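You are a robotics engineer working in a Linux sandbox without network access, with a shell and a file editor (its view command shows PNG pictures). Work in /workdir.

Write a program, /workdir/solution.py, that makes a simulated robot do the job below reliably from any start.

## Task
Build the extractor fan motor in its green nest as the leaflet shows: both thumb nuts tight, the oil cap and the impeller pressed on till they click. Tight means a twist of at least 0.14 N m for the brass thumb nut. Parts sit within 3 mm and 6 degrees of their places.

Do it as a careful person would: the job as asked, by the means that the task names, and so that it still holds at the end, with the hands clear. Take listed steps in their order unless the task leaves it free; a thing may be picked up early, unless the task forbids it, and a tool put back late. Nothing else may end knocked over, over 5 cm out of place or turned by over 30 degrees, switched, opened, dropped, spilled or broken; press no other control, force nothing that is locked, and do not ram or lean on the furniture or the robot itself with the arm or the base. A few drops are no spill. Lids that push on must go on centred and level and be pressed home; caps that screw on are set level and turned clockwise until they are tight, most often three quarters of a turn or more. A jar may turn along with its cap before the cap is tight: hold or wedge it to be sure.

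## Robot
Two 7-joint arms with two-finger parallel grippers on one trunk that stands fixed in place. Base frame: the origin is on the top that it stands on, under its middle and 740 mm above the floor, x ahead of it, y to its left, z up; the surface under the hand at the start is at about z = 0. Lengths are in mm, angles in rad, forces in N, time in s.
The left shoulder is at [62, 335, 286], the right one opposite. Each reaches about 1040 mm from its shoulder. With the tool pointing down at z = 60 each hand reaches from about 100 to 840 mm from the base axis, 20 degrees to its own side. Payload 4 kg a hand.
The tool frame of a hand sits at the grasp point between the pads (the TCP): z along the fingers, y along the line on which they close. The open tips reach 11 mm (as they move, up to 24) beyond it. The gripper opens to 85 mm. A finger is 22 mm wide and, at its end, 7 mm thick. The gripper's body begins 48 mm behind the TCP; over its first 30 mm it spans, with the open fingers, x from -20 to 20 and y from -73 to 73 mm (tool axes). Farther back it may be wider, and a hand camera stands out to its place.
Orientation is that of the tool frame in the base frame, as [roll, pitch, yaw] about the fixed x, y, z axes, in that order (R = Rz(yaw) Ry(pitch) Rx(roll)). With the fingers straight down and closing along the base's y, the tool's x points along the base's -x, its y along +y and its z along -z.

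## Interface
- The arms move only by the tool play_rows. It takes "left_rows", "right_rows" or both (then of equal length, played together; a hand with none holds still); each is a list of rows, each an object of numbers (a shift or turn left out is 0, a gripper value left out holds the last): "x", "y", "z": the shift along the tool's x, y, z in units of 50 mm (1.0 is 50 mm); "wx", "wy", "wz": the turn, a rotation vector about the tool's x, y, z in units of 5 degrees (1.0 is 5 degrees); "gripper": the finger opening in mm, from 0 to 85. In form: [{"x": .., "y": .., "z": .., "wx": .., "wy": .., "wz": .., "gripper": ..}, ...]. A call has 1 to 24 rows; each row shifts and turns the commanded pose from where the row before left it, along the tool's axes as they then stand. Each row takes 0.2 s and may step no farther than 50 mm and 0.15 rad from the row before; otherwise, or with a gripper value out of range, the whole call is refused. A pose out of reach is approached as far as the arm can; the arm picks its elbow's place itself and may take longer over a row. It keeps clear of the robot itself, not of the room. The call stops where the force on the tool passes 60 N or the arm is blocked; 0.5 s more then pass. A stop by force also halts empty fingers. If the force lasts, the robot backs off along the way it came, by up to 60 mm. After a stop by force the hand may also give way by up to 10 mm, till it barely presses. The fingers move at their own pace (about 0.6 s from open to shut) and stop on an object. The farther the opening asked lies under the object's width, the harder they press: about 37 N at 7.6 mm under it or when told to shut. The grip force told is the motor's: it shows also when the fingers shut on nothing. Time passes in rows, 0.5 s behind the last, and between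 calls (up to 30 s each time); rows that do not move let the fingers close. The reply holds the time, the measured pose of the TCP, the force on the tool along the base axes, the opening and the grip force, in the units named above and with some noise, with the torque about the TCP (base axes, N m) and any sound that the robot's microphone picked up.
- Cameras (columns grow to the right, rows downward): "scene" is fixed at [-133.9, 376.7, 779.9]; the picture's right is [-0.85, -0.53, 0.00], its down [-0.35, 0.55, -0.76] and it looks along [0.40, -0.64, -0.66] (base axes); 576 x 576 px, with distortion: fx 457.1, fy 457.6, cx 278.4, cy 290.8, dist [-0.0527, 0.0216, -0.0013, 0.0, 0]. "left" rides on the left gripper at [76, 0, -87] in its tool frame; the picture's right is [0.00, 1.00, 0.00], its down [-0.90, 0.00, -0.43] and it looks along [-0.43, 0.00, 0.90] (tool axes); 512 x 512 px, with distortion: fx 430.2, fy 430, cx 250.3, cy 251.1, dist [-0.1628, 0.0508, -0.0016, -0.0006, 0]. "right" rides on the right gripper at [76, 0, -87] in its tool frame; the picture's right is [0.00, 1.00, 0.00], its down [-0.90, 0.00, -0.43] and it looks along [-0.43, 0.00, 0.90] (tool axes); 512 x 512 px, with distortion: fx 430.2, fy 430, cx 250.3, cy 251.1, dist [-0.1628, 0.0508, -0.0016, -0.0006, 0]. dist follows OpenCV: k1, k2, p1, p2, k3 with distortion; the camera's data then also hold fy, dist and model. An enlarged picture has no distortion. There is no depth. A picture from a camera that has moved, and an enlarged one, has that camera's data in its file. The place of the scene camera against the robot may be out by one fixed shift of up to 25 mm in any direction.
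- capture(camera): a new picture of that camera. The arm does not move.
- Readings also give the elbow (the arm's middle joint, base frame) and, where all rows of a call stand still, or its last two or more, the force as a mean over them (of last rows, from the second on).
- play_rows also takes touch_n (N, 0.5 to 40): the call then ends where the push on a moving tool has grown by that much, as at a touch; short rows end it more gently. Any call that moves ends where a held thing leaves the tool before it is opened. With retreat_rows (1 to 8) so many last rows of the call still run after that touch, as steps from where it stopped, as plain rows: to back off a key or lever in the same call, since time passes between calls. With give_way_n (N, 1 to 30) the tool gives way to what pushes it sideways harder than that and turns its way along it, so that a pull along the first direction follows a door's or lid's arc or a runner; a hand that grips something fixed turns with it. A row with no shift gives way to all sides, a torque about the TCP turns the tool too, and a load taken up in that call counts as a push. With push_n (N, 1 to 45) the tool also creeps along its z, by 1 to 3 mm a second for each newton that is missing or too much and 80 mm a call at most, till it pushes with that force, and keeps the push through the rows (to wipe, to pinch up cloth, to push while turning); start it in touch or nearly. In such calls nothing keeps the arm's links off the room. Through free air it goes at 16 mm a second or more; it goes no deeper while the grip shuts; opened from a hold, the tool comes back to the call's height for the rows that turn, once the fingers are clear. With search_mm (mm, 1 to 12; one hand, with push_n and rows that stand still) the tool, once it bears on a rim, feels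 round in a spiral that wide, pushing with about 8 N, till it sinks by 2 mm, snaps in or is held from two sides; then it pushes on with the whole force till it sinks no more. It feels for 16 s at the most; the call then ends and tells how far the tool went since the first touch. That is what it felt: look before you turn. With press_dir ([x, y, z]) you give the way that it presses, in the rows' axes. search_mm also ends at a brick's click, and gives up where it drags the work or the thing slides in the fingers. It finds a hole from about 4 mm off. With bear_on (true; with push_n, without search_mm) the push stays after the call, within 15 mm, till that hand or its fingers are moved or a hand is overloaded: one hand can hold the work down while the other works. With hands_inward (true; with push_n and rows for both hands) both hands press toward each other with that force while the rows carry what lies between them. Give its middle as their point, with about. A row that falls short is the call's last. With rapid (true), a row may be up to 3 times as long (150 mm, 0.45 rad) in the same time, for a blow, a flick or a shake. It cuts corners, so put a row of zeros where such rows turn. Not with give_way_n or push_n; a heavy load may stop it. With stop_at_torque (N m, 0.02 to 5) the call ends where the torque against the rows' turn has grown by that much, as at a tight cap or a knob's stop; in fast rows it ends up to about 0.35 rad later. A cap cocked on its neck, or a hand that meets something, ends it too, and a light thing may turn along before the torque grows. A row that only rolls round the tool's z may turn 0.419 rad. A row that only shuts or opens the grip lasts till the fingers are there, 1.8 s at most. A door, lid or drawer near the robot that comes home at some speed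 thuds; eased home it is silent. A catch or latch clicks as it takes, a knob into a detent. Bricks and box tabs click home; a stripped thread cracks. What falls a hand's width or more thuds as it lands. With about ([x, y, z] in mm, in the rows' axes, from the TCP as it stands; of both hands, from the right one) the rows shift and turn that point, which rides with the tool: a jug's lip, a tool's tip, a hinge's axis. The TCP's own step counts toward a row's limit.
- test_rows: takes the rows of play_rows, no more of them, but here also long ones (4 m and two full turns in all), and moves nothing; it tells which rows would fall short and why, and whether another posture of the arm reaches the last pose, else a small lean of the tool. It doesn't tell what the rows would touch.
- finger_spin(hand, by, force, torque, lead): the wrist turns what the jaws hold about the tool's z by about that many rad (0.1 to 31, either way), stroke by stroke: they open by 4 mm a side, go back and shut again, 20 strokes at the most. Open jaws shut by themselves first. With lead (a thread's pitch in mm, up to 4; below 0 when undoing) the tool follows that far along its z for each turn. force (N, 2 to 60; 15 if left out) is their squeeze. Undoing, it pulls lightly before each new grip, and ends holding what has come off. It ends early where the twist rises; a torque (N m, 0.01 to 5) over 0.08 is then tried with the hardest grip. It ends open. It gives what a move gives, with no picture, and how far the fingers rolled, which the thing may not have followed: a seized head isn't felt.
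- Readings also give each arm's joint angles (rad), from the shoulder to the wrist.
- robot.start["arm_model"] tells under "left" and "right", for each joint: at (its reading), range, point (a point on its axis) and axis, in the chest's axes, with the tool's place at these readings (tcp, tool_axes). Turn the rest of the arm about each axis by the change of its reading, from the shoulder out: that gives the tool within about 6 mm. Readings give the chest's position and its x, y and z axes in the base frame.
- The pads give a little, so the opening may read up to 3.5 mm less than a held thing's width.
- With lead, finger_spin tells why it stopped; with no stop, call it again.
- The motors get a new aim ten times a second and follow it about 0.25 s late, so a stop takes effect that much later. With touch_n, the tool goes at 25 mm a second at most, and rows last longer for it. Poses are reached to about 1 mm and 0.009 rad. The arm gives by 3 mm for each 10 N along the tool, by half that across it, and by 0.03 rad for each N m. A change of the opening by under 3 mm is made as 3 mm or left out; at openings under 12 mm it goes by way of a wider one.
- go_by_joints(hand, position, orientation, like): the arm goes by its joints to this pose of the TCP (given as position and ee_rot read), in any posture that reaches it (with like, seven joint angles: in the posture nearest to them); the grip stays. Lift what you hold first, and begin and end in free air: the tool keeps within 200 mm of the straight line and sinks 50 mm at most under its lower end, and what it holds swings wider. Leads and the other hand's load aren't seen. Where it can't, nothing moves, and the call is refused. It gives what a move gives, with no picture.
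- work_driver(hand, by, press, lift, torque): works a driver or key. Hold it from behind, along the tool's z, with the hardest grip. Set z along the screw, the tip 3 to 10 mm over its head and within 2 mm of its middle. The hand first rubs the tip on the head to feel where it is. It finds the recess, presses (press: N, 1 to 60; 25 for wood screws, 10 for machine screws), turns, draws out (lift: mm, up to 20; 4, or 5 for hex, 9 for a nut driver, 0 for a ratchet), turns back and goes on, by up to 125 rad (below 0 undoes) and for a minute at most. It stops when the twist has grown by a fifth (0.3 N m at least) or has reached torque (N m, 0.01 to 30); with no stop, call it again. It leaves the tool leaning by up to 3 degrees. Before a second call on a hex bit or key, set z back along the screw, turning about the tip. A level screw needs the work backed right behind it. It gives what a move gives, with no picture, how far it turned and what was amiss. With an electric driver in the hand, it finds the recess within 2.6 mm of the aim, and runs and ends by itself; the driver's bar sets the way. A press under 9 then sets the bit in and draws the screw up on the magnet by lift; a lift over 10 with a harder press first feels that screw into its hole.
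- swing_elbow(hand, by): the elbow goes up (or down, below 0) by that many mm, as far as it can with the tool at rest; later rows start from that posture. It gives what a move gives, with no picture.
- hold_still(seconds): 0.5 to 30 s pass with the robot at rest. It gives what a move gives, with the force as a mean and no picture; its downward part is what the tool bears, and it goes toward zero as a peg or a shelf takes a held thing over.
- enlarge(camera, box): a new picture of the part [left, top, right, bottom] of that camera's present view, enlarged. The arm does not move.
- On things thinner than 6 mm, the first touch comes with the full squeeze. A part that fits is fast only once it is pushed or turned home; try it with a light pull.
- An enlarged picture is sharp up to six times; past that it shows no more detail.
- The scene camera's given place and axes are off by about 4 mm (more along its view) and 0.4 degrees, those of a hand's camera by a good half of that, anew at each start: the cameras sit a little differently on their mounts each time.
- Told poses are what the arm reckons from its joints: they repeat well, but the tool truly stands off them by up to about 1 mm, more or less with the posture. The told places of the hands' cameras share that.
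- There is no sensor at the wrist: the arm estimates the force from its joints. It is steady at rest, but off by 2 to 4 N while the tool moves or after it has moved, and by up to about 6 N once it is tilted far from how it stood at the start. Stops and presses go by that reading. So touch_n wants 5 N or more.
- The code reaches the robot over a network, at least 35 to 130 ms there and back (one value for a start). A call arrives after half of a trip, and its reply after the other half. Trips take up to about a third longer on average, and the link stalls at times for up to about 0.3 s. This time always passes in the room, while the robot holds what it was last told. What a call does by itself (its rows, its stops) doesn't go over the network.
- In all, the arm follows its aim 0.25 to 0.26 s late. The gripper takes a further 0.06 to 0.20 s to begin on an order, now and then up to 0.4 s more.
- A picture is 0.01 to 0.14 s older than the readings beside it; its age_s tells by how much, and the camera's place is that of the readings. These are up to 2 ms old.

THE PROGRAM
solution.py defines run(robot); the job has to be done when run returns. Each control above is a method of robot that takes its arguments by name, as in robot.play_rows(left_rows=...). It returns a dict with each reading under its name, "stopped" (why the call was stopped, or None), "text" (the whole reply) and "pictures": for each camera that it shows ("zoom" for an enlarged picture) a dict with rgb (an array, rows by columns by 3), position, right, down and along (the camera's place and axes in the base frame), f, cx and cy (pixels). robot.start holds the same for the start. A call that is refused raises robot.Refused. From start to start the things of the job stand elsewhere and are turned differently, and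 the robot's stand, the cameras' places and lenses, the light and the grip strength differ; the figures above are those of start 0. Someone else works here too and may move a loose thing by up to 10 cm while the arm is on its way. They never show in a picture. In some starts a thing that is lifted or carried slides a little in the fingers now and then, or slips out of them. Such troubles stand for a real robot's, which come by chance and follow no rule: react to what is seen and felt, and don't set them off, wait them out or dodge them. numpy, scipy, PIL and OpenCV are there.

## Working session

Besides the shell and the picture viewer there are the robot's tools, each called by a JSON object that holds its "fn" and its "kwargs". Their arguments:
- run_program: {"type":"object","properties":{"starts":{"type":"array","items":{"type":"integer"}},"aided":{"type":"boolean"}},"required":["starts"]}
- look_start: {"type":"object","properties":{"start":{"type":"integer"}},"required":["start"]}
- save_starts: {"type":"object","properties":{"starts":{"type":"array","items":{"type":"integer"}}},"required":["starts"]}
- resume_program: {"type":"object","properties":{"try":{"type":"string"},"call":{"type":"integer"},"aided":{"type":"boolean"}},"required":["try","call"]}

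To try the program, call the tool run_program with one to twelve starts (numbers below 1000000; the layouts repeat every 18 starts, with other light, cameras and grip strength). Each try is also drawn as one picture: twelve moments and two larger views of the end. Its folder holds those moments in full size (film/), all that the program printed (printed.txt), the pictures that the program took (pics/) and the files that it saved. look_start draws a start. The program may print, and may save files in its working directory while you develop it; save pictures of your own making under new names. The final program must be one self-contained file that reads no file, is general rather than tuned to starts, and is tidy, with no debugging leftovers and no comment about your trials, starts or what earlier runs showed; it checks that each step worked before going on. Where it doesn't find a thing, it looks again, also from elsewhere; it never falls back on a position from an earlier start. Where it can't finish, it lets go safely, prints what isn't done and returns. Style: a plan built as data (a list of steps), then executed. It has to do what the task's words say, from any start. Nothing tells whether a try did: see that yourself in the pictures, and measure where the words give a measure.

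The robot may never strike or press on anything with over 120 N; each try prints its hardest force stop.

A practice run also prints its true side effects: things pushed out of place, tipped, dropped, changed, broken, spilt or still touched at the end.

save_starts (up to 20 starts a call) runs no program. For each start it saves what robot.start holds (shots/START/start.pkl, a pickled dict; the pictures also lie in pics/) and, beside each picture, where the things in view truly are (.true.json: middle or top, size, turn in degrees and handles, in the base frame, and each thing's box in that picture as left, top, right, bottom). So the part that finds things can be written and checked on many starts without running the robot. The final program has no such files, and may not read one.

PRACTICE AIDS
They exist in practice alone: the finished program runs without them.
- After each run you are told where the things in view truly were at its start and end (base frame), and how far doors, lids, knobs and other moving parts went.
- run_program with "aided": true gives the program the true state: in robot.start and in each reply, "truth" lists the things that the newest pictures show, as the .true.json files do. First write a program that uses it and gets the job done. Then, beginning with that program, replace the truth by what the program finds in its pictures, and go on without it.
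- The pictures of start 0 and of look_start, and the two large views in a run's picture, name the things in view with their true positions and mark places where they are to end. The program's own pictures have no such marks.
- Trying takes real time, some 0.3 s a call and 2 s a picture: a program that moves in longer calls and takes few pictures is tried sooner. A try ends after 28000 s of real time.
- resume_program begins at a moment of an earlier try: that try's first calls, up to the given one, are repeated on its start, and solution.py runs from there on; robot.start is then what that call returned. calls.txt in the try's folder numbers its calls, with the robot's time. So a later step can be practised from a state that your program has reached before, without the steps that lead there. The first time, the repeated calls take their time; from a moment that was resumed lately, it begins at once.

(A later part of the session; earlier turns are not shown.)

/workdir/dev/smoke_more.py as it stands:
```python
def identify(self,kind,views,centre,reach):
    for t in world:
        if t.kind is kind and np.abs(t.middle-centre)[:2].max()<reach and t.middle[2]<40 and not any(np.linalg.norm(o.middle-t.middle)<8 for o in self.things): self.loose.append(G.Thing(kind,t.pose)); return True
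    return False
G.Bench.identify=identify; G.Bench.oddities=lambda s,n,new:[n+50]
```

```bash
cd /workdir && cat src/50_grasping.py
```

```text
# ---------------------------------------------------------------- choosing how to take hold

LEANS = np.radians([0, 10, -10, 18, -18, 26, -26, 35, -35, 45, -45, 55, -55])
LEAST_ROOM, TIP_GAP = 0.8, 8.0


def clearance(tool, blocks, points):
    """The least gap between blocks that ride with the tool and some points; below 0 if one is inside."""
    local = tool.inverse()(points).astype(np.float32)
    local = local[(np.abs(local[:, :2]) < 125).all(1)]
    gap = 25.0
    for low, high in np.array(blocks, np.float32).reshape(-1, 3, 2).transpose(0, 2, 1):
        gap = np.maximum(low - local, local - high).max(1).min(initial=gap)
    return float(gap)


def lowest(tool, blocks):
    """The height of the blocks' lowest corner."""
    return tool.p[2] + (np.reshape(blocks, (-1, 3, 2)) * tool.R[2][:, None]).min(2).sum(1).min()


@dataclass
class Hold:
    """A way for an arm to hold a thing: held is the thing's pose in the tool's axes."""
    arm: Arm
    kind: Kind
    grip: Grip
    held: Pose
    opening: float = OPEN
    tilt_at_pick: float = 0.0

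    @property
    def lean(self):
        return math.acos(np.clip(-self.held.R[2, 2], -1, 1))

    @property
    def likeness(self):
        """The same for holds that differ only in how a round thing is turned."""
        turned = self.held.R if self.kind.folds else self.held.R[:, 2]
        return self.arm, self.grip, round(self.held.p[0]), *turned.round(2).ravel()

    @property
    def pose(self):
        return self.arm.tool @ self.held

    @property
    def on_something(self):
        return self.arm.width > self.grip.shut + 1.0

    @property
    def as_planned(self):
        return self.on_something and -3.8 < self.arm.width - self.grip.width < 1.8

    def slid_poses(self):
        """Poses that the thing may have taken by sliding down or swinging between the pads."""
        pivot = Pose(self.pose(self.grip.point), self.arm.tool.R)
        return [(pivot @ Pose(R=about_y(angle)) @ pivot.inverse() @ self.pose).raised(-drop)
                for angle in (0, -0.15, 0.15, -0.35, 0.35) for drop in (0, 4, 8, 12)]

    @property
    def squashed(self):
        """The thing's shape and its distortion: a soft thing is only as wide as the gap between the pads."""
        share = min(1.0, (self.arm.width + 0.1) / self.grip.width) if self.grip.soft else 1.0
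        return self.kind.shape, Pose(R=self.held.R.T @ np.diag([1, share, 1]) @ self.held.R)

    def tool_for(self, pose):
        return pose @ self.held.inverse()

    def room(self, pose, points, opening):
        """How much room the hand has with the thing at that pose; below 0 where it can't be there."""
        tool, fingers = self.tool_for(pose), finger_blocks(self.grip.width, min(opening, OPEN))
        if not (self.arm.reaches(tool) and self.arm.reaches(tool.raised(80))):
            return -math.inf
        if lowest(tool, fingers) < 0.5 or lowest(tool, BODY) < 10:
            return -math.inf
        return min(clearance(tool, fingers, points), clearance(tool, BODY, points) - 4)

    def strain(self, pose):
        """A measure of how awkward the arm stands with the thing at that pose."""
        _, distance, _, lean_x, lean_y, spin = self.arm.posture(self.tool_for(pose))
        return (5 * math.hypot(lean_x, lean_y) + 0.25 * spin ** 2
                + max(0, 275 - distance) / 15 + max(0, distance - 520) / 60)


def tool_poses(thing, grip):
    """The poses of the tool from which its pads close on the grip."""
    axis, point = thing.pose.R[:, 2], thing.pose(grip.point)
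    level = abs(axis[2]) > 0.9
    if grip.across is not None:
        closings = [side * thing.pose.R @ grip.across for side in (-1, 1)]
    elif level:
        closings = [thing.pose.R @ about_z(k * math.pi / 12)[:, 0] for k in range(24)]
    else:
        closings = [turn(axis * roll) @ unit(np.cross(axis, UP)) * side for side in (-1, 1) for roll in (0, -0.3, 0.3)]
    pads = finger_blocks(grip.width, grip.width)
    for closing in (c for c in closings if abs(c[2]) < 0.6):
        down = -np.sign(axis[2]) * axis if level else unit(closing * closing[2] - UP)
        for lean in LEANS:
            along = turn(closing * lean) @ down
            axes = np.column_stack([np.cross(closing, along), closing, along])
            at_corner = np.clip(-15 * lean, -6.5, 6.5)
            for aside in (at_corner,) if level else (0, -4, 4, -7.5, 7.5):
                tool = Pose(point - axes @ [aside, 0, tip_reach(grip.width) - grip.bite], axes)
                yield tool.raised(np.clip(1.5 - lowest(tool, pads), 0, 3))


def ways_to_pick(thing, arms, bench, most_lean=math.pi):
    """(cost, hold) for each way to take the thing from where it lies, the best first."""
    points, ways = bench.obstacles(thing.middle, without=thing), []
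    for rank, grip in enumerate(thing.kind.grips):
        for tool in tool_poses(thing, grip):
            if -tool.R[:, 2] @ thing.pose.R[:, 2] < math.cos(most_lean) - 1e-3:
                continue
            reaching = [arm for arm in arms if arm.reaches(tool)]
            own = finger_blocks(grip.width + 2, min(grip.width + 12, OPEN)) + BODY
            if not reaching or clearance(tool, own, thing.cloud) < 0.1:
                continue
            for arm in reaching:
                hold = Hold(arm, thing.kind, grip, tool.inverse() @ thing.pose, min(grip.width + 12, OPEN))
                room = hold.room(thing.pose, points, hold.opening)
                if room < 4:
                    hold.opening = min(grip.width + 6, OPEN)
                    room = hold.room(thing.pose, points, hold.opening) - 0.01
                    room = min(room, 4)
                if room > LEAST_ROOM:
                    off_middle, preference = abs(hold.held(grip.point)[0]), rank + arms.index(arm)
                    ways.append((hold.strain(thing.pose) + 10 / room + off_middle / 5 + 3 * preference, hold))
    return sorted(ways, key=lambda way: way[0])


def ways_down(hold, poses, points):
    """(cost, pose) for those of the poses in which the hand can leave the held thing, the best first."""
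    rooms = ((hold.room(pose, points, hold.grip.width + 4), pose) for pose in poses)
    ways = [(hold.strain(pose) + 8 / room, pose) for room, pose in rooms if room > LEAST_ROOM]
    return sorted(ways, key=lambda way: way[0])


def like_poses(kind, pose):
    turns = kind.folds or 24
    return [pose @ standing(0, 0, 0, k * 2 * math.pi / turns) for k in range(turns)]


def offset(kind, pose, seat):
    """The pose in the seat's axes, turned to the nearest of the like positions."""
    return min((seat.inverse() @ like for like in like_poses(kind, pose)), key=lambda off: abs(off.yaw))


def way_to_seat(thing, seat, most_lean, arms, bench):
    """The best (hold, pose at the seat) that takes the thing there in one go; None if there is none."""
    points, found, tried = bench.obstacles(seat.p, without=thing), [], set()
    for cost, hold in ways_to_pick(thing, arms, bench, most_lean):
        if hold.likeness not in tried and cost < min((way[0] for way in found), default=math.inf):
            tried.add(hold.likeness)
            found += [(cost + more, hold, pose) for more, pose in ways_down(hold, like_poses(thing.kind, seat), points)]
    return min(found, key=lambda way: way[0])[1:] if found else None


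def rest_poses(hold, fall, spot):
    """Poses, turned every way, in which to let the thing go over a spot so that it rests at that tilt."""
    kind, (_, closing, along) = hold.kind, hold.held.R
    aside = (0, -np.sign(along[1]), 0) if kind.folds else unit(along * (-1, -1, 0))
    up = unit(math.cos(fall) * UP + math.sin(fall) * np.array(aside))
    if abs(up @ closing) > 0.3 or up @ along > -0.5:
        return
    pads = finger_blocks(hold.grip.width, hold.grip.width + 4)
    for k in range(16):
        axes = about_z(k * math.pi / 8) @ swing(up, UP)
        pose = Pose([*(spot - axes @ kind.shape.middle)[:2], -(kind.shape.cloud @ axes[2]).min()], axes)
        yield pose.raised(np.clip(1.5 - lowest(hold.tool_for(pose), pads), 0, 10))


def ways_to_lay(thing, holds, bench, rests):
    """(hold, pose) for ways to lay the thing on a free spot in one of those rests: a few for each unlike hold."""
    spots, shape = bench.free_spots(thing.middle, thing), thing.kind.shape
    holds = {hold.likeness: hold for hold in holds[::-1]}.values()
    for fall, hold in itertools.product(rests, list(holds)[::-1]):
        roomy = [spot for spot in spots if 285 < apart(spot, hold.arm.shoulder) < 690]
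        ways = []
        for rank, spot in enumerate(roomy[:48:6]):
            poses = [pose for pose in rest_poses(hold, fall, spot) if hold.arm.reaches(hold.tool_for(pose))]
            if poses and len(ways) < 16:
                points = bench.obstacles(spot, without=thing)
                poses = [pose for pose in poses if clearance(pose, [shape.block], points) > 12]
                ways += [(cost + 0.3 * rank, pose) for cost, pose in ways_down(hold, poses, points)]
        for _, pose in sorted(ways, key=lambda way: way[0])[:12]:
            yield hold, pose


def way_round(thing, direct, moves, arms, bench):
    """(hold, pose) for the first of so many moves over the table, after which the thing has a direct way."""
    holds, before = [hold for _, hold in ways_to_pick(thing, arms, bench)], thing.pose
    rests = thing.kind.rests[:1] if moves == 1 else [fall for fall in thing.kind.rests if fall <= before.tilt + 0.5]
    for fall in rests:
        for hold, pose in list(itertools.islice(ways_to_lay(thing, holds, bench, [fall]), 36 // moves)):
            try:
                thing.pose = pose
                if direct(thing) if moves == 1 else way_round(thing, direct, moves - 1, arms, bench):
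                    return hold, pose
            finally:
                thing.pose = before
    return None


def way_to_drag(thing, arms, bench, tried):
    """(arm, tool, shift) for finger tips that press on the thing's top and draw it out into the open; or None.

    The more drags were tried before, the less open a direction is taken.
    """
    cloud, points = thing.cloud, bench.obstacles(thing.middle, without=thing)
    beside, blocks = KDTree(points[points[:, 2] > cloud[:, 2].min() + 2]), finger_blocks(TIP_GAP, TIP_GAP) + BODY
    top = cloud[cloud[:, 2] > cloud[:, 2].max() - 0.6].mean(0)

    def freedom(shift):
        gaps = (beside.query(cloud + share * shift)[0].min() for share in np.linspace(0.1, 1, 10))
        return sum(math.log(0.5 + min(25, gap)) for gap in gaps)

    shifts = sorted((35 * about_z(k * math.pi / 6)[:, 0] for k in range(12)), key=freedom, reverse=True)
    spins = (0, 0.5, -0.5, 1, -1, 1.5, -1.5, 2.2, -2.2)
    for shift, aside, arm, spin in itertools.product(np.roll(shifts[:7], -tried, axis=0), (0, -7, 7), arms, spins):
        tool = arm.upright(top + UP * tip_reach(TIP_GAP), spin) @ Pose((aside, TIP_GAP / 2 + 3, 0))
        way = [tool.shifted(share * shift) for share in np.linspace(0, 1, 5)]
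        if all(arm.reaches(pose) and clearance(pose, blocks, points) > LEAST_ROOM for pose in way):
            return arm, tool, shift
    return None
```

```bash
cd /workdir && sed -n 1,300p src/60_building.py
```

```text
# ---------------------------------------------------------------- the plan

@dataclass
class Step:
    """A part goes to place (mm) on the part of the step named by onto, and slides for the last entry mm of its way.

    finish is 'set', 'screw' or 'press'; lean is how far the hand may lean from the part's axis; short is how far
    over its place the part may stand before it is finished; a part that spins can be turned out of true by a touch.
    """
    name: str
    kind: Kind
    onto: str
    place: tuple
    entry: float
    finish: str = 'set'
    lean: float = 0.0
    on_shaft: bool = False
    short: float = 3.0
    spins: bool = False


PLAN = [
    Step('studded bracket', BRACKET, 'nest', (0, 0, 10), 8, lean=0.35),
    Step('lower bush', BUSH, 'studded bracket', (0, 0, 3), 9, lean=0.35),
    Step('stator core', CORE, 'studded bracket', (0, 0, 26), 45.5, lean=0.35),
    Step('field coil', COIL, 'stator core', (0, 35, -7), 23, lean=0.35),
    Step('rotor', ROTOR, 'lower bush', (0, 0, 3), 36, lean=0.97),
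    Step('spacer', SPACER, 'rotor', (0, 0, 39), 56, on_shaft=True),
    Step('bridge bracket', BRIDGE, 'studded bracket', (0, 0, 42), 45, lean=0.35, on_shaft=True),
    Step('first thumb nut', NUT, 'studded bracket', (STUD_X, 0, 61), 10, 'screw', short=7.3),
    Step('second thumb nut', NUT, 'studded bracket', (-STUD_X, 0, 61), 10, 'screw', short=7.3),
    Step('upper bush', BUSH, 'bridge bracket', (0, 0, 18), 41, on_shaft=True),
    Step('felt ring', FELT, 'upper bush', (0, 0, 17), 24, on_shaft=True),
    Step('oil cap', CAP, 'bridge bracket', (0, 0, 27), 32, 'press', on_shaft=True, short=5),
    Step('impeller', IMPELLER, 'rotor', (0, 0, 83), 12, 'press', on_shaft=True, short=5, spins=True),
]

LOOKOUTS = [(-1.15, 225, 390), (-0.85, 470, 345), (-0.3, 470, 345), (-0.3, 225, 390),
            (0.3, 470, 345), (0.85, 470, 345), (0.5, 225, 390), (1.15, 225, 390)]
OTHER_LOOKOUTS = [(bearing, 350, 370) for bearing in (1.0, 0.55, 0.0, -0.55, -1.0)]
HIGH, CLEAR, LOOK_GAP, NEAR, ATTEMPTS = 290.0, 180.0, 24.0, 45.0, 12
PITCH, STROKE, SNUG_TWIST, FULL_TWIST = 0.8, 4.5, 0.2, 0.27


# ---------------------------------------------------------------- doing it

class Builder:
    def __init__(self, robot):
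        self.arms = [Arm(robot, 'right'), Arm(robot, 'left')]
        self.bench = Bench([(0, 0, 72)] + [(*arm.shoulder[:2], 52) for arm in self.arms])
        self.placed, self.searched = {}, []
        self.active, self.hold, self.lost_at, self.drags = self.arms[1], None, None, 0

    # ---- moving about

    def use(self, arm):
        """Gets the other hand out of the way."""
        if self.active is not arm:
            self.park()
            self.active = arm

    def park(self):
        self.visit(self.active, PARKED[self.active.side])

    def visit(self, arm, lookout):
        """Takes the open hand to a lookout. Once it is up, it goes by the joints, which sets the arm straight."""
        self.use(arm)
        goal = arm.tool_at(*lookout)
        if arm.tool.p[2] < HIGH:
            with suppress(Trouble):
                self.travel(arm, goal, OPEN)
        if arm.tool.p[2] > CLEAR:
            with suppress(Trouble):
                arm.swing_to(goal)
        self.travel(arm, goal, OPEN)

    def travel(self, arm, goal, opening=None):
        """Takes the hand to the goal over what stands on the way; with a part in it, slowly and low."""
        self.use(arm)
        stride = 24.0 if self.hold else 48.0
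        blocks = BODY + finger_blocks(*sorted([arm.width, opening or arm.width]))
        if self.hold:
            cloud = self.hold.held(self.hold.kind.shape.cloud)
            blocks.append(np.column_stack([cloud.min(0), cloud.max(0)]).ravel())
        points = np.vstack([self.bench.heaps] + [thing.cloud for thing in self.bench.things])

        def clear_height(tool):
            tool = tool.raised(12 + self.bench.tallest_near(tool.p) - lowest(tool, blocks))
            while clearance(tool, blocks, points) < 10 and tool.p[2] < 400:
                tool = tool.raised(8)
            return tool.p[2]

        route = arm.route(goal, stride)
        level = np.array([tool.p for tool in route])
        needed = np.array([clear_height(tool) for tool in route])
        needed[-1] = max(needed[-1], goal.p[2])
        distances = np.linalg.norm((level[:, None] - level)[..., :2], axis=2)
        heights = (needed - np.maximum(distances - stride, 0)).max(1)
        heights[0] = max(heights[0], level[0, 2])
        if not self.hold:
            heights = np.maximum(heights, level[:, 2])
        arm.go(*map(arm.raised_to, route[::2], heights[::2]), goal, opening=opening, stride=stride)
        arm.raise_elbow()

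    # ---- looking around

    def look_from(self, arm, lookouts):
        views = []
        for lookout in lookouts:
            with suppress(Trouble):
                self.visit(arm, lookout)
                views += [arm.picture(box) for box in ([0, 5, 300, 305], [212, 5, 512, 305])]
        if not views:
            raise Trouble(f'the {arm.side} arm does not get to where it should look from')
        return views

    def calibrate(self, arm):
        """Calibrates the arm's camera, against another background if need be."""
        for lookout in (PARKED[arm.side], *LOOKOUTS[2:4], OTHER_LOOKOUTS[2]):
            with suppress(Trouble):
                self.visit(arm, lookout)
                if arm.calibrate():
                    return
        raise Trouble(f'the {arm.side} camera does not show its fingers clearly')

    def prepare(self):
        """Calibrates the cameras and surveys the table."""
        for arm in reversed(self.arms):
            arm.follow([arm.raised_to(arm.tool, max(arm.tool.p[2], HIGH + 45))])
            self.calibrate(arm)
        views = []
        for lookouts in (LOOKOUTS, OTHER_LOOKOUTS):
            views += self.look_from(self.arms[0], lookouts)
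            self.bench.update(views)
            if self.bench.nest:
                self.placed['nest'] = self.bench.nest
                return
        raise Trouble('the nest is not to be seen')

    def lookouts_round(self, point, *offsets):
        """An arm and its lookouts at some (sideways, outward) offsets from a point, with the camera turned alike.

        Toward a far point the hand leans out.
        """
        arm = self.arms[int(point[1] > 0)]
        x, y, _ = point - arm.shoulder
        bearing, lookouts = math.atan2(y, x), []
        for sideways, outward in offsets:
            distance = np.clip(math.hypot(x, y) + outward, 225, 780)
            aside = np.clip(arm.outward * (bearing + sideways / distance), -1.25, 1.5) * arm.outward
            lean = min(0, (480 - distance) / 700)
            lookouts.append((aside, min(distance, 480), 390 if distance < 300 else 345, 0, lean, bearing - aside))
        return arm, lookouts

    def inspect(self, kind, point):
        """Looks closely, from three sides, for a thing of that kind near a point; tells whether it is found."""
        arm, lookouts = self.lookouts_round(point, (-110, -40), (0, 90), (110, -40))
        corners = point + np.array(list(itertools.product((-1, 1), (-1, 1), (0, 0.5)))) * (NEAR + kind.size / 4)
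        views = []
        for lookout in lookouts:
            self.visit(arm, lookout)
            views.append(arm.look_at(corners, 0))
        if self.bench.nest.views_of(views, 0.4):
            self.refit(self.bench.fixed, views, (2, 2, 1), 0.003, 0.01, span=4)
        return self.bench.identify(kind, views, point, NEAR)

    def settle_doubts(self, kind):
        for thing in [thing for thing in self.bench.loose if thing.kind is kind and thing.doubtful]:
            self.bench.loose.remove(thing)
            self.inspect(kind, thing.middle)

    def search(self, kind, near):
        """Looks for a missing thing: round where it was last, over the whole table, then closely, place by place.

        A search that follows a fruitless one goes on to other places.
        """
        bench = self.bench

        def found_at(places, most):
            self.settle_doubts(kind)
            fresh = (place for place in places if bench.missing(kind)
                     and all(np.abs(place - other)[:2].max() > 0.6 * NEAR for other in self.searched))
            for place in itertools.islice(fresh, most):
                self.searched.append(place)
                self.inspect(kind, place)
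            return not bench.missing(kind)

        bench.update(self.look_from(*self.lookouts_round(near, (-60, 45), (60, 45))))
        stages = [(bench.hunches[kind], 1), (bench.oddities(near, new=True), 2), ([near * (1, 1, 0)], 1)]
        if not any(found_at(*stage) for stage in stages):
            bench.update(self.look_from(self.arms[0], LOOKOUTS))
            grid = [bench.nest.pose(1.6 * NEAR * np.array([i, j + 0.2, 0])) for i in range(-4, 5) for j in range(-3, 3)]
            grid.sort(key=lambda place: np.linalg.norm(place - near))
            stages = [(bench.hunches[kind], 3), (bench.oddities(near, new=True), 4), (grid, 1),
                      (bench.oddities(near, new=False), 5), (grid, 13)]
            if not any(found_at(*stage) for stage in stages):
                return
        self.searched = []

    def locate(self, kind):
        """The loose things of a kind, the one nearest to the nest first; they are looked for if none is known."""
        def known():
            return [thing for thing in self.bench.loose if thing.kind is kind]

        last = [thing.middle for thing in known()] + [self.bench.nest.middle]
        self.settle_doubts(kind)
        if not known():
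            self.search(kind, last[0])
        if not known():
            raise Trouble(f'no {kind.name} is to be seen')
        return sorted(known(), key=lambda thing: np.linalg.norm(thing.middle - self.bench.nest.middle))

    # ---- picking up

    def lose_sight(self, thing, why):
        self.bench.loose.remove(thing)
        self.lost_at = thing.middle
        raise Trouble(why)

    def see_closely(self, arm, thing):
        """The thing's pose from near by."""
        view = arm.look_at(thing.cloud, 30)
        shape, covers = thing.kind.shape, [other.body for other in self.bench.things if other is not thing]
        resting = fit(shape, thing.pose, [view], (4, 4, 1.0), 0.002, 0.1, covers, span=8)
        leaning = fit(shape, resting.pose, [view], (2, 2, 1.5), 0.15, 0.1, covers)
        seen = leaning if leaning.score > resting.score + 0.06 else resting
        if seen.score < (0.35 if Thing(thing.kind, seen.pose).has_its_colour([view]) else 0.43):
            self.lose_sight(thing, f'the {thing.kind.name} is no longer where it was')
        return seen.pose

    def pick(self, thing, hold):
        arm, tool = hold.arm, hold.tool_for(thing.pose)
        rise = max(50.0, thing.cloud[:, 2].max() - lowest(tool, finger_blocks(hold.opening, hold.opening)) + 20)
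        self.travel(arm, tool.shifted(-rise * tool.R[:, 2]), hold.opening)
        thing.pose = self.see_closely(arm, thing)
        tool = hold.tool_for(thing.pose)
        above = tool.shifted(-(rise - 10) * tool.R[:, 2])
        arm.go(above)
        arm.follow([tool], stride=5.0, touch_n=9)
        if np.linalg.norm(arm.tool.p - tool.p) > 2.5:
            arm.follow([above], stride=12.0)
            self.lose_sight(thing, f'the fingers met something on their way to the {thing.kind.name}')
        arm.set_fingers(hold.grip.shut)
        if not hold.as_planned:
            arm.set_fingers(hold.opening)
            arm.follow([above], stride=12.0)
            self.lose_sight(thing, f'the fingers did not close on the {thing.kind.name} as they should')
        self.bench.loose.remove(thing)
        self.hold, hold.tilt_at_pick = hold, thing.pose.tilt
        arm.go(arm.aim.raised(25), stride=12.0)
        self.check_grip()

    def check_grip(self):
        if not self.hold.as_planned:
            raise Trouble(f'the fingers no longer hold the {self.hold.kind.name} as they should')

    def see_held(self):
        """Finds how the thing really sits between the fingers; it may have slid or swung there."""
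        hold, arm = self.hold, self.hold.arm
        self.check_grip()
        cloud = hold.pose(hold.kind.shape.cloud)
        view = arm.look_at(np.vstack([cloud, cloud - 6 * UP]), 16)
        seen = fit([hold.squashed], hold.pose, [view], 1.5, 0.02, 0.02, span=4)
        if seen.score < 0.5 or np.linalg.norm(seen.pose.p - hold.pose.p) > 2.5:
            slid = best(fit([hold.squashed], pose, [view], 2.5, 0.06, 0.06, span=5) for pose in hold.slid_poses())
            seen = slid if slid.score > seen.score + 0.03 else seen
        if seen.score < 0.33:
            raise Trouble(f'the {hold.kind.name} is not to be seen between the fingers')
        hold.held = arm.tool.inverse() @ seen.pose

    def let_go(self):
        arm = self.active
        if self.hold:
            arm.set_fingers(max(arm.width, self.hold.grip.width) + 4)
            self.hold = None
        arm.go(arm.tool.raised(65), stride=20.0)

    def lay_down(self, pose, doubtful=False):
        """Sets the held thing down by touch; where it can't be seen in the fingers, by touch alone."""
        hold, arm = self.hold, self.hold.arm
        self.bench.spent.append(pose(hold.kind.shape.middle))
        self.travel(arm, hold.tool_for(pose.raised(30)))
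        with suppress(Trouble):
            self.see_held()
            arm.go(hold.tool_for(pose.raised(6)))
        if not hold.on_something:
            raise Trouble(f'the {hold.kind.name} has left the fingers')
        arm.follow([hold.tool_for(pose.raised(-1.2))], stride=2.0, touch_n=7)
        self.bench.loose.append(Thing(hold.kind, pose, doubtful or max(hold.tilt_at_pick, pose.tilt) > 0.3))
        self.let_go()

    def drag(self, thing):
        """Draws a thing that the fingers can't get round away from its neighbours."""
        way = way_to_drag(thing, self.arms, self.bench, self.drags)
        self.drags += 1
        if way is None:
            raise Trouble(f'the hands cannot get at the {thing.kind.name}')
        arm, tool, shift = way
```

```bash
cd /workdir && sed -n 301,600p src/60_building.py
```

```text
        self.travel(arm, tool.raised(45), TIP_GAP)
        before, thing.pose = thing.middle, self.see_closely(arm, thing)
        tool = tool.shifted(thing.middle - before)
        arm.go(tool.raised(8))
        thing.doubtful = True
        arm.follow([tool.raised(-4)], stride=2.0, touch_n=6)
        arm.follow([arm.aim.shifted(shift)], stride=3.0, push_n=7)
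        thing.pose = thing.pose.shifted(0.75 * shift)
        arm.go(arm.tool.raised(40), stride=12.0)

    def fetch(self, step):
        """Picks the step's part up so that it can go to its seat, by way of the table if need be; gives the seat."""
        tries = itertools.count()

        def direct(thing):
            if next(tries) > 250:
                raise Trouble(f'there is no way to bring the {step.name} to its place')
            return way_to_seat(thing, self.seat(step), step.lean, self.arms, self.bench)

        for _ in range(6):
            things = self.locate(step.kind)
            for thing in things:
                if way := direct(thing):
                    self.pick(thing, way[0])
                    return way[1]
            for moves, thing in itertools.product((1, 2, 3), things):
                if way := way_round(thing, direct, moves, self.arms, self.bench):
                    self.pick(thing, way[0])
                    self.lay_down(way[1])
                    break
            else:
                self.drag(things[0])
        raise Trouble(f'the {step.kind.name} will not lie so that it can be taken')

    # ---- building in

    def seat(self, step):
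        base = self.placed[step.onto]
        return standing(*base.pose(step.place), (base if base.kind.folds else self.bench.nest).pose.yaw)

    def held_covers(self):
        return [(self.hold.kind.shape, self.hold.pose)] if self.hold else []

    def refit(self, things, views, slack, tilt, spin, span=0.0, pivot=None, covers=()):
        """Moves some things as one to where the views show them; gives the score."""
        first = things[0].pose
        covers = [*covers, *self.held_covers(), *(other.body for other in self.bench.fixed if other not in things)]
        seen = fit([(thing.kind.shape, first.inverse() @ thing.pose) for thing in things], first, views,
                   slack, tilt, spin, covers, span, pivot)
        if seen.score > 0.25:
            for thing in things:
                thing.pose = seen.pose @ first.inverse() @ thing.pose
        return seen.score

    def see_assembly(self, arm, covers=()):
        """Corrects where the nest and all in it stand, as this arm reckons from where it is now."""
        bench = self.bench
        view = arm.look_at(np.vstack([thing.cloud for thing in bench.fixed]))
        if self.refit(bench.fixed, [view], (2, 2, 1), 0.003, 0.01, span=4, covers=covers) <= 0.25:
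            raise Trouble('the nest is not clearly to be seen')
        if bench.built:
            view = arm.look_at(np.vstack([thing.cloud for thing in bench.built]))
            self.refit(bench.built, [view], (0.5, 0.5, 0.05), 0.002, 0.01, covers=covers)

    def see_shaft(self, arm):
        """Where the shaft's top end stands: the rotor may lean in its bush."""
        rotor = self.placed['rotor']
        view = arm.look_at(rotor.pose(SHAFT_END.cloud), 20)
        seen = fit(SHAFT_END, rotor.pose, [view], (2, 2, 0.05), 0.01, 0.01, self.held_covers(), span=4)
        return (seen.pose if seen.score > 0.4 else rotor.pose)((0, 0, SHAFT_TOP))

    def insert(self, step, seat):
        """Takes the held part over its seat, lines it up by sight and lets it down by touch."""
        hold, arm = self.hold, self.hold.arm
        turned = standing(0, 0, 0, (self.seat(step).inverse() @ seat).yaw)
        self.travel(arm, hold.tool_for(seat.raised(step.entry + LOOK_GAP)))
        arm.heard = ''
        for _ in range(3):
            for gaps in ([9], [6.5, 4.5, 2.5]):
                self.see_held()
                room = hold.room(seat, self.bench.obstacles(seat.p), hold.grip.width + 3)
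                if hold.lean > step.lean + 0.3 or room < -1:
                    raise Trouble(f'the {step.name} has shifted too far in the fingers')
                self.see_assembly(arm)
                seat = self.seat(step) @ turned
                if len(gaps) == 1:
                    aside = (self.see_shaft(arm) - seat.p) * (1, 1, 0) if step.on_shaft else 0
                mouth = seat.raised(step.entry).shifted(aside)
                for gap in gaps:
                    arm.go(hold.tool_for(mouth.raised(gap)), stride=12.0)
            path = [mouth.raised(-4), seat.raised(step.entry - 9)] if step.on_shaft else []
            if self.slide_down(seat, [pose for pose in path if pose.p[2] > seat.p[2]], step.short):
                return hold.pose
            arm.go(arm.aim.raised(step.entry + LOOK_GAP - (hold.pose.p[2] - seat.p[2])), stride=10.0)
        raise Trouble(f'the {step.name} does not go into its place')

    def slide_down(self, seat, path, short):
        """Lowers the part along the path till it is at most short of the seat; on a rim it feels for the hole."""
        hold, arm = self.hold, self.hold.arm

        def gap():
            self.check_grip()
            return hold.pose.p[2] - seat.p[2]

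        for _ in range(4):
            ahead = [pose for pose in path if pose.p[2] < hold.pose.p[2] - 1] + [seat.raised(-4)]
            arm.follow([hold.tool_for(pose) for pose in ahead], stride=2.5, touch_n=7)
            met = gap()
            for options in ({}, {'search_mm': 3}):
                if gap() > max(short, met - 2):
                    arm.push(10, **options)
            if not short < gap() < met - 2:
                return gap() <= short and apart(hold.pose.p, seat.p) < 4
            arm.follow([arm.aim.raised(1.5)])
        return False

    def screw(self, step, nut):
        """Runs the nut down in light strokes, with the hand on the stud's axis, and then tightens it."""
        arm, width, seat = self.active, step.kind.grips[0].width, self.seat(step)
        arm.set_fingers(width + 7)
        self.hold, spin = None, arm.posture(arm.tool)[5]
        arm.go(arm.upright([*nut.p[:2], seat.p[2] + 10.5 + tip_reach(width)], spin), stride=12.0)
        arm.roll(spin - STROKE / 2)
        for _ in range(math.ceil(2 * math.pi * (nut.p[2] - seat.p[2]) / PITCH / STROKE)):
            arm.roll(STROKE, width - 3)
            if arm.width < width - 2:
                raise Trouble('the nut is no longer between the fingers')
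            arm.roll(-STROKE, width + 6)
        for _ in range(4):
            reply = arm.call('finger_spin', by=6.0, force=15.0, torque=SNUG_TWIST, lead=PITCH)
            if 'twist' in (reply['stopped'] or ''):
                arm.call('finger_spin', by=0.7, force=15.0, torque=FULL_TWIST)
                return
        raise Trouble('the nut does not come tight')

    def press(self, step, pose):
        """Pushes the part home till it clicks: in the grip at first, then with the finger tips on its top."""
        def clicked():
            return 'snap' in arm.heard or 'click' in arm.heard

        arm, seat = self.active, self.seat(step)
        if self.hold and not clicked():
            arm.push(16, rows=10)
        if not clicked():
            height = seat.p[2] + step.short + step.kind.shape.high[2] + tip_reach(TIP_GAP) + 4
            top = arm.upright([*pose.p[:2], height], arm.posture(arm.tool)[5])
            if self.hold:
                self.let_go()
            arm.set_fingers(TIP_GAP)
            arm.go(top)
            arm.follow([top.raised(-step.short - 6)], stride=2.5, touch_n=7)
        for force in (22, 30, 40):
            if not clicked():
                arm.push(force, rows=10)
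        if not clicked():
            raise Trouble('it does not click')

    def turn_back(self, step):
        """Where a part has spun with the shaft, takes it by its hub and turns it back to how it should stand."""
        arm, seat, kind, grip = self.active, self.seat(step), step.kind, step.kind.grips[0]
        covers = [thing.body for thing in self.bench.fixed]
        for _ in range(3):
            view = arm.look_at(seat(kind.shape.cloud), 20)
            seen = best(fit(kind.shape, seat @ standing(0, 0, 0, yaw), [view], 1.0, 0.02, 0.06, covers, span=3)
                        for yaw in np.arange(0, 2 * math.pi / kind.folds, 0.105))
            off = offset(kind, seen.pose, seat)
            if seen.score < 0.4 or abs(off.yaw) < 0.035:
                return
            hub = seen.pose(grip.point) + UP * (tip_reach(grip.width) - grip.bite)
            tool = arm.upright(hub, arm.posture(arm.tool)[5])
            arm.go(tool.raised(20), opening=grip.width + 10)
            arm.go(tool, stride=6.0)
            arm.roll(off.yaw, grip.width - 3)
            arm.set_fingers(grip.width + 6)
            self.let_go()

    def confirm(self, step, pose):
        """Checks by sight that the part sits in its place, and takes it for built in."""
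        arm, seat = self.active, self.seat(step)
        turned = standing(0, 0, 0, step.kind.folds and (seat.inverse() @ pose).yaw)
        thing = Thing(step.kind, seat @ turned)
        self.see_assembly(arm, [thing.body])
        thing.pose = self.seat(step) @ turned
        views = [arm.look_at(thing.cloud, 20)]
        score = self.refit([thing], views, (0.6, 0.6, 1.0), 0.02, 0.02, span=3)
        off = offset(step.kind, thing.pose, self.seat(step))
        if score < 0.4 or np.linalg.norm(off.p) > 2.5 or off.tilt > 0.08 or step.kind.folds and abs(off.yaw) > 0.09:
            raise Trouble(f'the {step.name} does not sit in its place')
        thing.pose = self.seat(step) @ standing(*off.p[:2], 0, off.yaw)
        self.refit([thing], views, (0.5, 0.5, 0.02), 0.001, 0.01)
        self.bench.built.append(thing)
        self.placed[step.name] = thing

    # ---- setting things right

    def free_hand(self):
        """Takes the hand up and lays aside what it still holds."""
        arm, hold = self.active, self.hold
        arm.refresh()
        if hold and not hold.on_something:
            self.lost_at, self.hold = hold.pose.p, None
        if not self.hold:
            arm.set_fingers(arm.width + 4)
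        rise = 25 if hold and apart(arm.tool.p, self.bench.nest.middle) > 110 else 150
        arm.unhindered(arm.follow([arm.tool.raised(np.clip(CLEAR + 10 - arm.tool.p[2], 2, rise))], stride=12.0))
        if self.hold:
            with suppress(Trouble):
                self.see_held()
            way = next(ways_to_lay(Thing(hold.kind, hold.pose), [hold], self.bench, hold.kind.rests), None)
            if way is None:
                raise Trouble(f'there is no place to lay the {hold.kind.name} down')
            self.lay_down(way[1], doubtful=True)

    def find_in_place(self, step):
        """The part's pose if it is on its way down to its seat, or there; else None."""
        arm, seat, shape = self.arms[0], self.seat(step), step.kind.shape
        self.travel(arm, arm.upright(seat.p + UP * (step.entry + shape.high[2] + 55)), OPEN)
        self.see_assembly(arm)
        seat = self.seat(step)
        view = arm.look_at(np.vstack([seat(shape.cloud), seat.raised(step.entry)(shape.cloud)]), 16)
        covers = [thing.body for thing in self.bench.fixed]
        seen = best(fit(shape, seat.raised(height), [view], (0.5, 0.5, 2), 0.02, 0.02, covers)
                    for height in np.arange(0, step.entry, 2.5))
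        return seen.pose if seen.score > 0.45 and seen.pose.p[2] > seat.p[2] - 2.5 else None

    def recover(self, step):
        """Frees the hand after a mishap and looks for the part; gives its pose if it is in its place."""
        self.free_hand()
        if self.active.askew:
            self.park()
        near, self.lost_at = self.seat(step).p if self.lost_at is None else self.lost_at, None
        if self.bench.missing(step.kind) and apart(near, self.seat(step).p) < 25:
            if pose := self.find_in_place(step):
                if pose.p[2] - self.seat(step).p[2] < step.short:
                    return pose
                self.bench.loose.append(Thing(step.kind, pose))
        if self.bench.missing(step.kind):
            self.search(step.kind, near)
        return None

    # ---- the steps

    def carry_out(self, step):
        self.bench.spent, self.searched, self.drags = [], [], 0
        for attempt in range(ATTEMPTS):
            try:
                pose = self.recover(step) if attempt else None
                pose = pose or self.insert(step, self.fetch(step))
                if step.finish != 'set':
                    getattr(self, step.finish)(step, pose)
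                self.let_go()
                if step.spins:
                    self.turn_back(step)
                self.confirm(step, pose)
                return
            except Trouble as trouble:
                print(f'{step.name}: {trouble}')
        raise Trouble(f'the {step.name} could not be built in')

    def stand_down(self):
        """Leaves the hands empty and clear of the work."""
        for _ in range(3):
            with suppress(Trouble):
                if self.hold:
                    self.free_hand()
                self.park()
                return


def run(robot):
    builder = Builder(robot)
    try:
        builder.prepare()
        for step in PLAN:
            builder.carry_out(step)
    except Exception as trouble:
        print(f'Stopped: {trouble}.')
    builder.stand_down()
    undone = [step.name for step in PLAN if step.name not in builder.placed]
    print(f'Not built in: {", ".join(undone)}.' if undone else 'The motor is built.')
```

```bash
cd /workdir && cat src/40_arm.py; cat dev/t55.py; cat dev/t28.py
```

```text
# ---------------------------------------------------------------- an arm

FINGERS_DOWN = np.diag([1.0, -1.0, -1.0])
UPPER_ARM, FOREARM, HAND = 420.8, 314.3, 309.5
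OPEN = 85.0
PARKED = {'left': (-0.2, 250, 390), 'right': (-1.1, 300, 350)}
FARTHEST_ACROSS = {'left': 430, 'right': 120}


class Trouble(Exception):
    """Something went otherwise than planned."""


class Arm:
    """Moves one arm and takes the pictures of its camera. tool is its measured pose, aim the commanded one."""

    def __init__(self, robot, side):
        self.robot, self.side, start = robot, side, robot.start
        self.outward = 1 if side == 'left' else -1
        self.shoulder = np.add(start['chest position'], [*start['arm_model'][side]['point'][0][:2], 0])
        self.heard = ''
        self.read(start)
        self.aim, self.mount = self.tool, Pose()
        self.lens = View(start['pictures'][side])
        self.lens.camera = self.tool.inverse() @ self.lens.camera

    def read(self, reply):
        position, angles, self.width, self.joints = (
            reply[f'{self.side}_{name}'] for name in ('position', 'ee_rot', 'grip_width', 'joint angles'))
        self.heard += str(reply.get('heard', ''))
        self.tool = Pose(position, Rotation.from_euler('xyz', angles).as_matrix())
        return reply

    def send(self, control, **arguments):
        try:
            return getattr(self.robot, control)(**arguments)
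        except self.robot.Refused as refusal:
            raise Trouble(f'{control} was refused: {refusal}') from None

    def call(self, control, **arguments):
        """Runs one of the robot's own routines with this hand."""
        reply = self.read(self.send(control, hand=self.side, **arguments))
        self.aim = self.tool
        return reply

    def play(self, rows, **options):
        return self.read(self.send('play_rows', **{f'{self.side}_rows': rows}, **options))

    def unhindered(self, reply):
        if reply['stopped']:
            raise Trouble(f'the {self.side} arm was stopped: {reply["stopped"]}')

    def refresh(self):
        self.read(self.send('hold_still', seconds=0.5))
        self.aim = self.tool

    def follow(self, poses, stride=48.0, twist=0.145, opening=None, **options):
        """Goes through the poses in straight lines, by stride mm and twist rad a row at most."""
        rows, at = [], self.aim
        for pose in poses:
            shift, rotation = pose.p - at.p, turn_of(at.R.T @ pose.R)
            if np.linalg.norm(shift) + np.linalg.norm(rotation) < 1e-3 and pose is not poses[-1]:
                continue
            n = max(1, math.ceil(np.linalg.norm(shift) / stride), math.ceil(np.linalg.norm(rotation) / twist))
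            for k in range(n):
                steps = [*(shift @ at.R @ turn(rotation * k / n) / 50), *(np.degrees(rotation) / 5)]
                rows.append({name: float(step / n) for name, step in zip(('x', 'y', 'z', 'wx', 'wy', 'wz'), steps)})
            at = pose
        if opening is not None:
            rows[0]['gripper'] = float(min(opening, OPEN))
        if np.linalg.norm(at.p - self.aim.p) > 12 and not options:
            rows += [{}] * 2
        for first in range(0, len(rows), 24):
            reply = self.play(rows[first:first + 24], **options)
            if reply['stopped']:
                break
        off = self.tool.p - at.p
        trust = 1.0 if reply['stopped'] or np.linalg.norm(off) > 1.2 else 0.55
        self.aim = Pose(at.p + trust * off, at.R @ turn(trust * turn_of(at.R.T @ self.tool.R)))
        return reply

    def go(self, *poses, **options):
        """A move through free air, which has to arrive."""
        for way, allowed in ((poses, 1.5), (poses[-1:], 3.0)):
            self.unhindered(self.follow(way, **options))
            miss = self.tool.inverse() @ poses[-1]
            miss = max(np.linalg.norm(miss.p), 120 * np.linalg.norm(turn_of(miss.R)))
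            if miss < allowed:
                return
            if miss > 25:
                break
        raise Trouble(f'the {self.side} arm fell short of its aim')

    def push(self, force, rows=6, **options):
        """Presses straight down with that force."""
        reply = self.play([{}] * rows, push_n=force, press_dir=[float(c) for c in -self.tool.R[2]], **options)
        self.aim = self.tool
        return reply

    def roll(self, by, opening=None):
        """Sets the fingers, if asked, and then turns the tool about its own axis."""
        n = math.ceil(abs(by) / 0.41) or 1
        fingers = [] if opening is None else [{'gripper': float(opening)}]
        reply = self.play(fingers + [{'wz': math.degrees(by / n) / 5}] * n)
        self.aim = self.tool
        self.unhindered(reply)

    def set_fingers(self, opening):
        return self.play([{'gripper': float(np.clip(opening, 0, OPEN))}])

    def posture(self, tool):
        """Bearing and distance of the wrist from the shoulder, height of the TCP, lean (two) and spin of the tool."""
        wrist = tool.p - HAND * tool.R[:, 2] - self.shoulder
        bearing = math.atan2(wrist[1], wrist[0])
        axes = about_z(-bearing) @ tool.R
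        lean = swing(-UP, axes[:, 2])
        across = lean.T @ axes[:, 0]
        spin = math.atan2(across[1], across[0])
        return np.array([bearing, math.hypot(*wrist[:2]), tool.p[2], *turn_of(lean)[:2], spin])

    def tool_at(self, bearing, distance, height, lean_x=0.0, lean_y=0.0, spin=0.0):
        axes = about_z(bearing) @ turn([lean_x, lean_y, 0]) @ about_z(spin) @ FINGERS_DOWN
        x, y, _ = self.shoulder + distance * about_z(bearing)[:, 0] + HAND * axes[:, 2]
        return Pose((x, y, height), axes)

    def upright(self, place, spin=0.0):
        """The tool's pose at a place, with the fingers straight down."""
        return self.tool_at(*self.posture(Pose(place, FINGERS_DOWN))[:3], spin=spin)

    def angles(self, tool):
        """With the elbow up: the arm's bearing, the elbow's bend, the forearm's pitch and the tool's spin."""
        bearing, distance, height, _, _, spin = self.posture(tool)
        rise = height - HAND * tool.R[2, 2] - self.shoulder[2]
        fold = (distance ** 2 + rise ** 2 - UPPER_ARM ** 2 - FOREARM ** 2) / (2 * UPPER_ARM * FOREARM)
        bend = math.acos(min(1.0, max(-1.0, fold)))
        pitch = math.atan2(distance, rise) + math.atan2(UPPER_ARM * math.sin(bend), FOREARM + UPPER_ARM * fold)
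        return bearing, bend, pitch, spin

    def reaches(self, tool):
        """Whether the arm gets there with its elbow up and its joints clear of their stops, short of the parked arm."""
        bearing, bend, pitch, spin = self.angles(tool)
        if max(-self.outward * (tool.p[1] - back * tool.R[1, 2]) for back in (0, HAND)) > FARTHEST_ACROSS[self.side]:
            return False
        if not (0.45 < bend < 2.49 and -1.3 < self.outward * bearing < 1.9 and abs(spin) < 2.6):
            return False
        wrist = (about_z(bearing) @ about_y(pitch)).T @ tool.R
        more_spin = math.remainder(math.atan2(wrist[2, 1], wrist[2, 0]) - spin, 2 * math.pi) * (wrist[2, 2] < 0.96)
        return wrist[2, 2] > math.cos(1.9) and wrist[0, 2] > -0.1 and abs(spin + more_spin) < 2.8

    def swing_to(self, tool):
        """Goes by the joints to a pose high over the table, so that the elbow keeps up and in line."""
        bearing, bend, pitch, spin = self.angles(tool)
        like = [-self.outward * bearing, pitch - bend, 0, bend, 0, math.pi - pitch, -self.outward * spin]
        self.call('go_by_joints', position=tool.p.tolist(), like=[float(angle) for angle in like],
                  orientation=Rotation.from_matrix(tool.R).as_euler('xyz').tolist())

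    def raised_to(self, tool, height):
        """The tool at that height or, where the arm does not reach so high, as far up as it does."""
        poses = (tool.raised(z - tool.p[2]) for z in np.arange(height, tool.p[2], -10))
        return next(filter(self.reaches, poses), tool.raised(height - tool.p[2]))

    def route(self, goal, stride):
        """Poses from the present one round the shoulder to the goal, two for each row of that stride."""
        a, b = self.posture(self.aim), self.posture(goal)
        a[5] += 2 * math.pi * round((-self.outward * self.joints[6] - a[5]) / (2 * math.pi))
        fine = [self.tool_at(*(a + (b - a) * share)) for share in np.linspace(0, 1, 21)]
        rows = max(max(np.linalg.norm(q.p - p.p) / (stride - 1), np.linalg.norm(turn_of(p.R.T @ q.R)) / 0.14)
                   for p, q in zip(fine, fine[1:])) * 20
        return [self.tool_at(*(a + (b - a) * share)) for share in np.linspace(0, 1, 2 * math.ceil(rows) + 1)]

    @property
    def askew(self):
        """Whether the elbow has swung aside."""
        return abs(self.joints[2]) > 0.4

    def raise_elbow(self):
        if self.askew:
            self.call('swing_elbow', by=200.0)

    def picture(self, box):
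        picture = self.send('enlarge', camera=self.side, box=[int(edge) for edge in box])['pictures']['zoom']
        return View(picture, self.mount, [(fingers_shape(round(self.width, 1)), self.tool)])

    def look_at(self, points, border=8):
        """An enlarged picture that takes in the points."""
        camera = self.tool @ self.lens.camera @ self.mount
        pixels = self.lens.project((self.lens.camera @ camera.inverse())(points))
        low, high, full = pixels.min(0), pixels.max(0), self.lens.size[0]
        size = np.clip((high - low).max() + 2 * border, full / 5, full)
        corner = np.clip((low + high - size) / 2, 0, full - size)
        return self.picture([*corner, *(corner + size)])

    def calibrate(self):
        """Finds how the camera really sits, from where it sees the open pads; tells whether it could."""
        pads = pads_shape(self.width)
        views = [self.look_at(self.tool(pads.edges[side * pads.edges[:, 1] > 0, :3]), 20) for side in (-1, 1)]
        for view in views:
            view.covers = []
        camera = views[0].camera
        seen = best(fit(pads, self.tool.shifted(camera.R[:, 2] * depth), views, slack=5.0, tilt=0.006, spin=0.006,
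                        span=8.0, pivot=self.lens.camera.p) for depth in np.arange(-12, 13, 3))
        if seen.score > 0.7:
            self.mount = self.mount @ camera.inverse() @ self.tool @ seen.pose.inverse() @ camera
        return seen.score > 0.7
from lib import *
import lib
old=len(sys.argv)>1 and sys.argv[1]=='old'
if old:
    def reaches(self, tool):
        bearing, bend, pitch, spin = self.angles(tool)
        if max(-self.outward * (tool.p[1] - back * tool.R[1, 2]) for back in (0, HAND)) > FARTHEST_ACROSS[self.side]: return False
        if not (0.45 < bend < 2.49 and -1.3 < self.outward * bearing < 1.9 and abs(spin) < 2.6): return False
        along = tool.R[:, 2] @ about_z(bearing) @ about_y(pitch)
        return along[2] > math.cos(1.9) and along[0] > -0.1
    Arm.reaches=reaches
rng=np.random.default_rng(1); ALL=list(PLAN); res={}
for s in (0,6,10):
    for i,step in enumerate(ALL):
        if step.name.startswith(('second','lower')): continue
        for fall in step.kind.rests:
            if fall==0 or step.kind is IMPELLER: continue
            b=true_builder(s); B=b.bench
            for st in ALL[:i]:
                B.loose.remove(next(t for t in B.loose if t.kind is st.kind)); t=Thing(st.kind,b.seat(st)); B.built.append(t); b.placed[st.name]=t
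            t=next(t for t in B.loose if t.kind is step.kind); B.loose=[x for x in B.loose if x.kind is not step.kind]
            t.pose=standing(*t.middle[:2],0,rng.uniform(0,6.28))@step.kind.resting(fall); B.loose.append(t)
            PLAN[:]=[step]; t0=time.time(); r=dry_run(b); PLAN[:]=ALL
            print(s,step.name,round(fall,1),r[:70],f'{time.time()-t0:.0f}s',flush=True)
            res.setdefault((step.name,round(fall,1)),[]).append('F' if 'FAIL' in r else str(r.count('>'))+'d'*r.count('DRAG')+('!' if time.time()-t0>20 else ''))
for k,v in res.items(): print(k,' '.join(v))
from lib import *
for s in map(int,sys.argv[1:]): print(s,dry_run(true_builder(s)),flush=True)
```

```bash
cd /workdir && cat src/*.py > solution.py && awk 'length>120' src/*.py; python3 -m pyflakes solution.py 2>&1 | head; OMP_NUM_THREADS=1 timeout 500 python3 dev/smoke.py 16 2 0.01 | tail -15; cp solution.py backup/solution_047.py
```

```text
python3.13: No module named pyflakes
```

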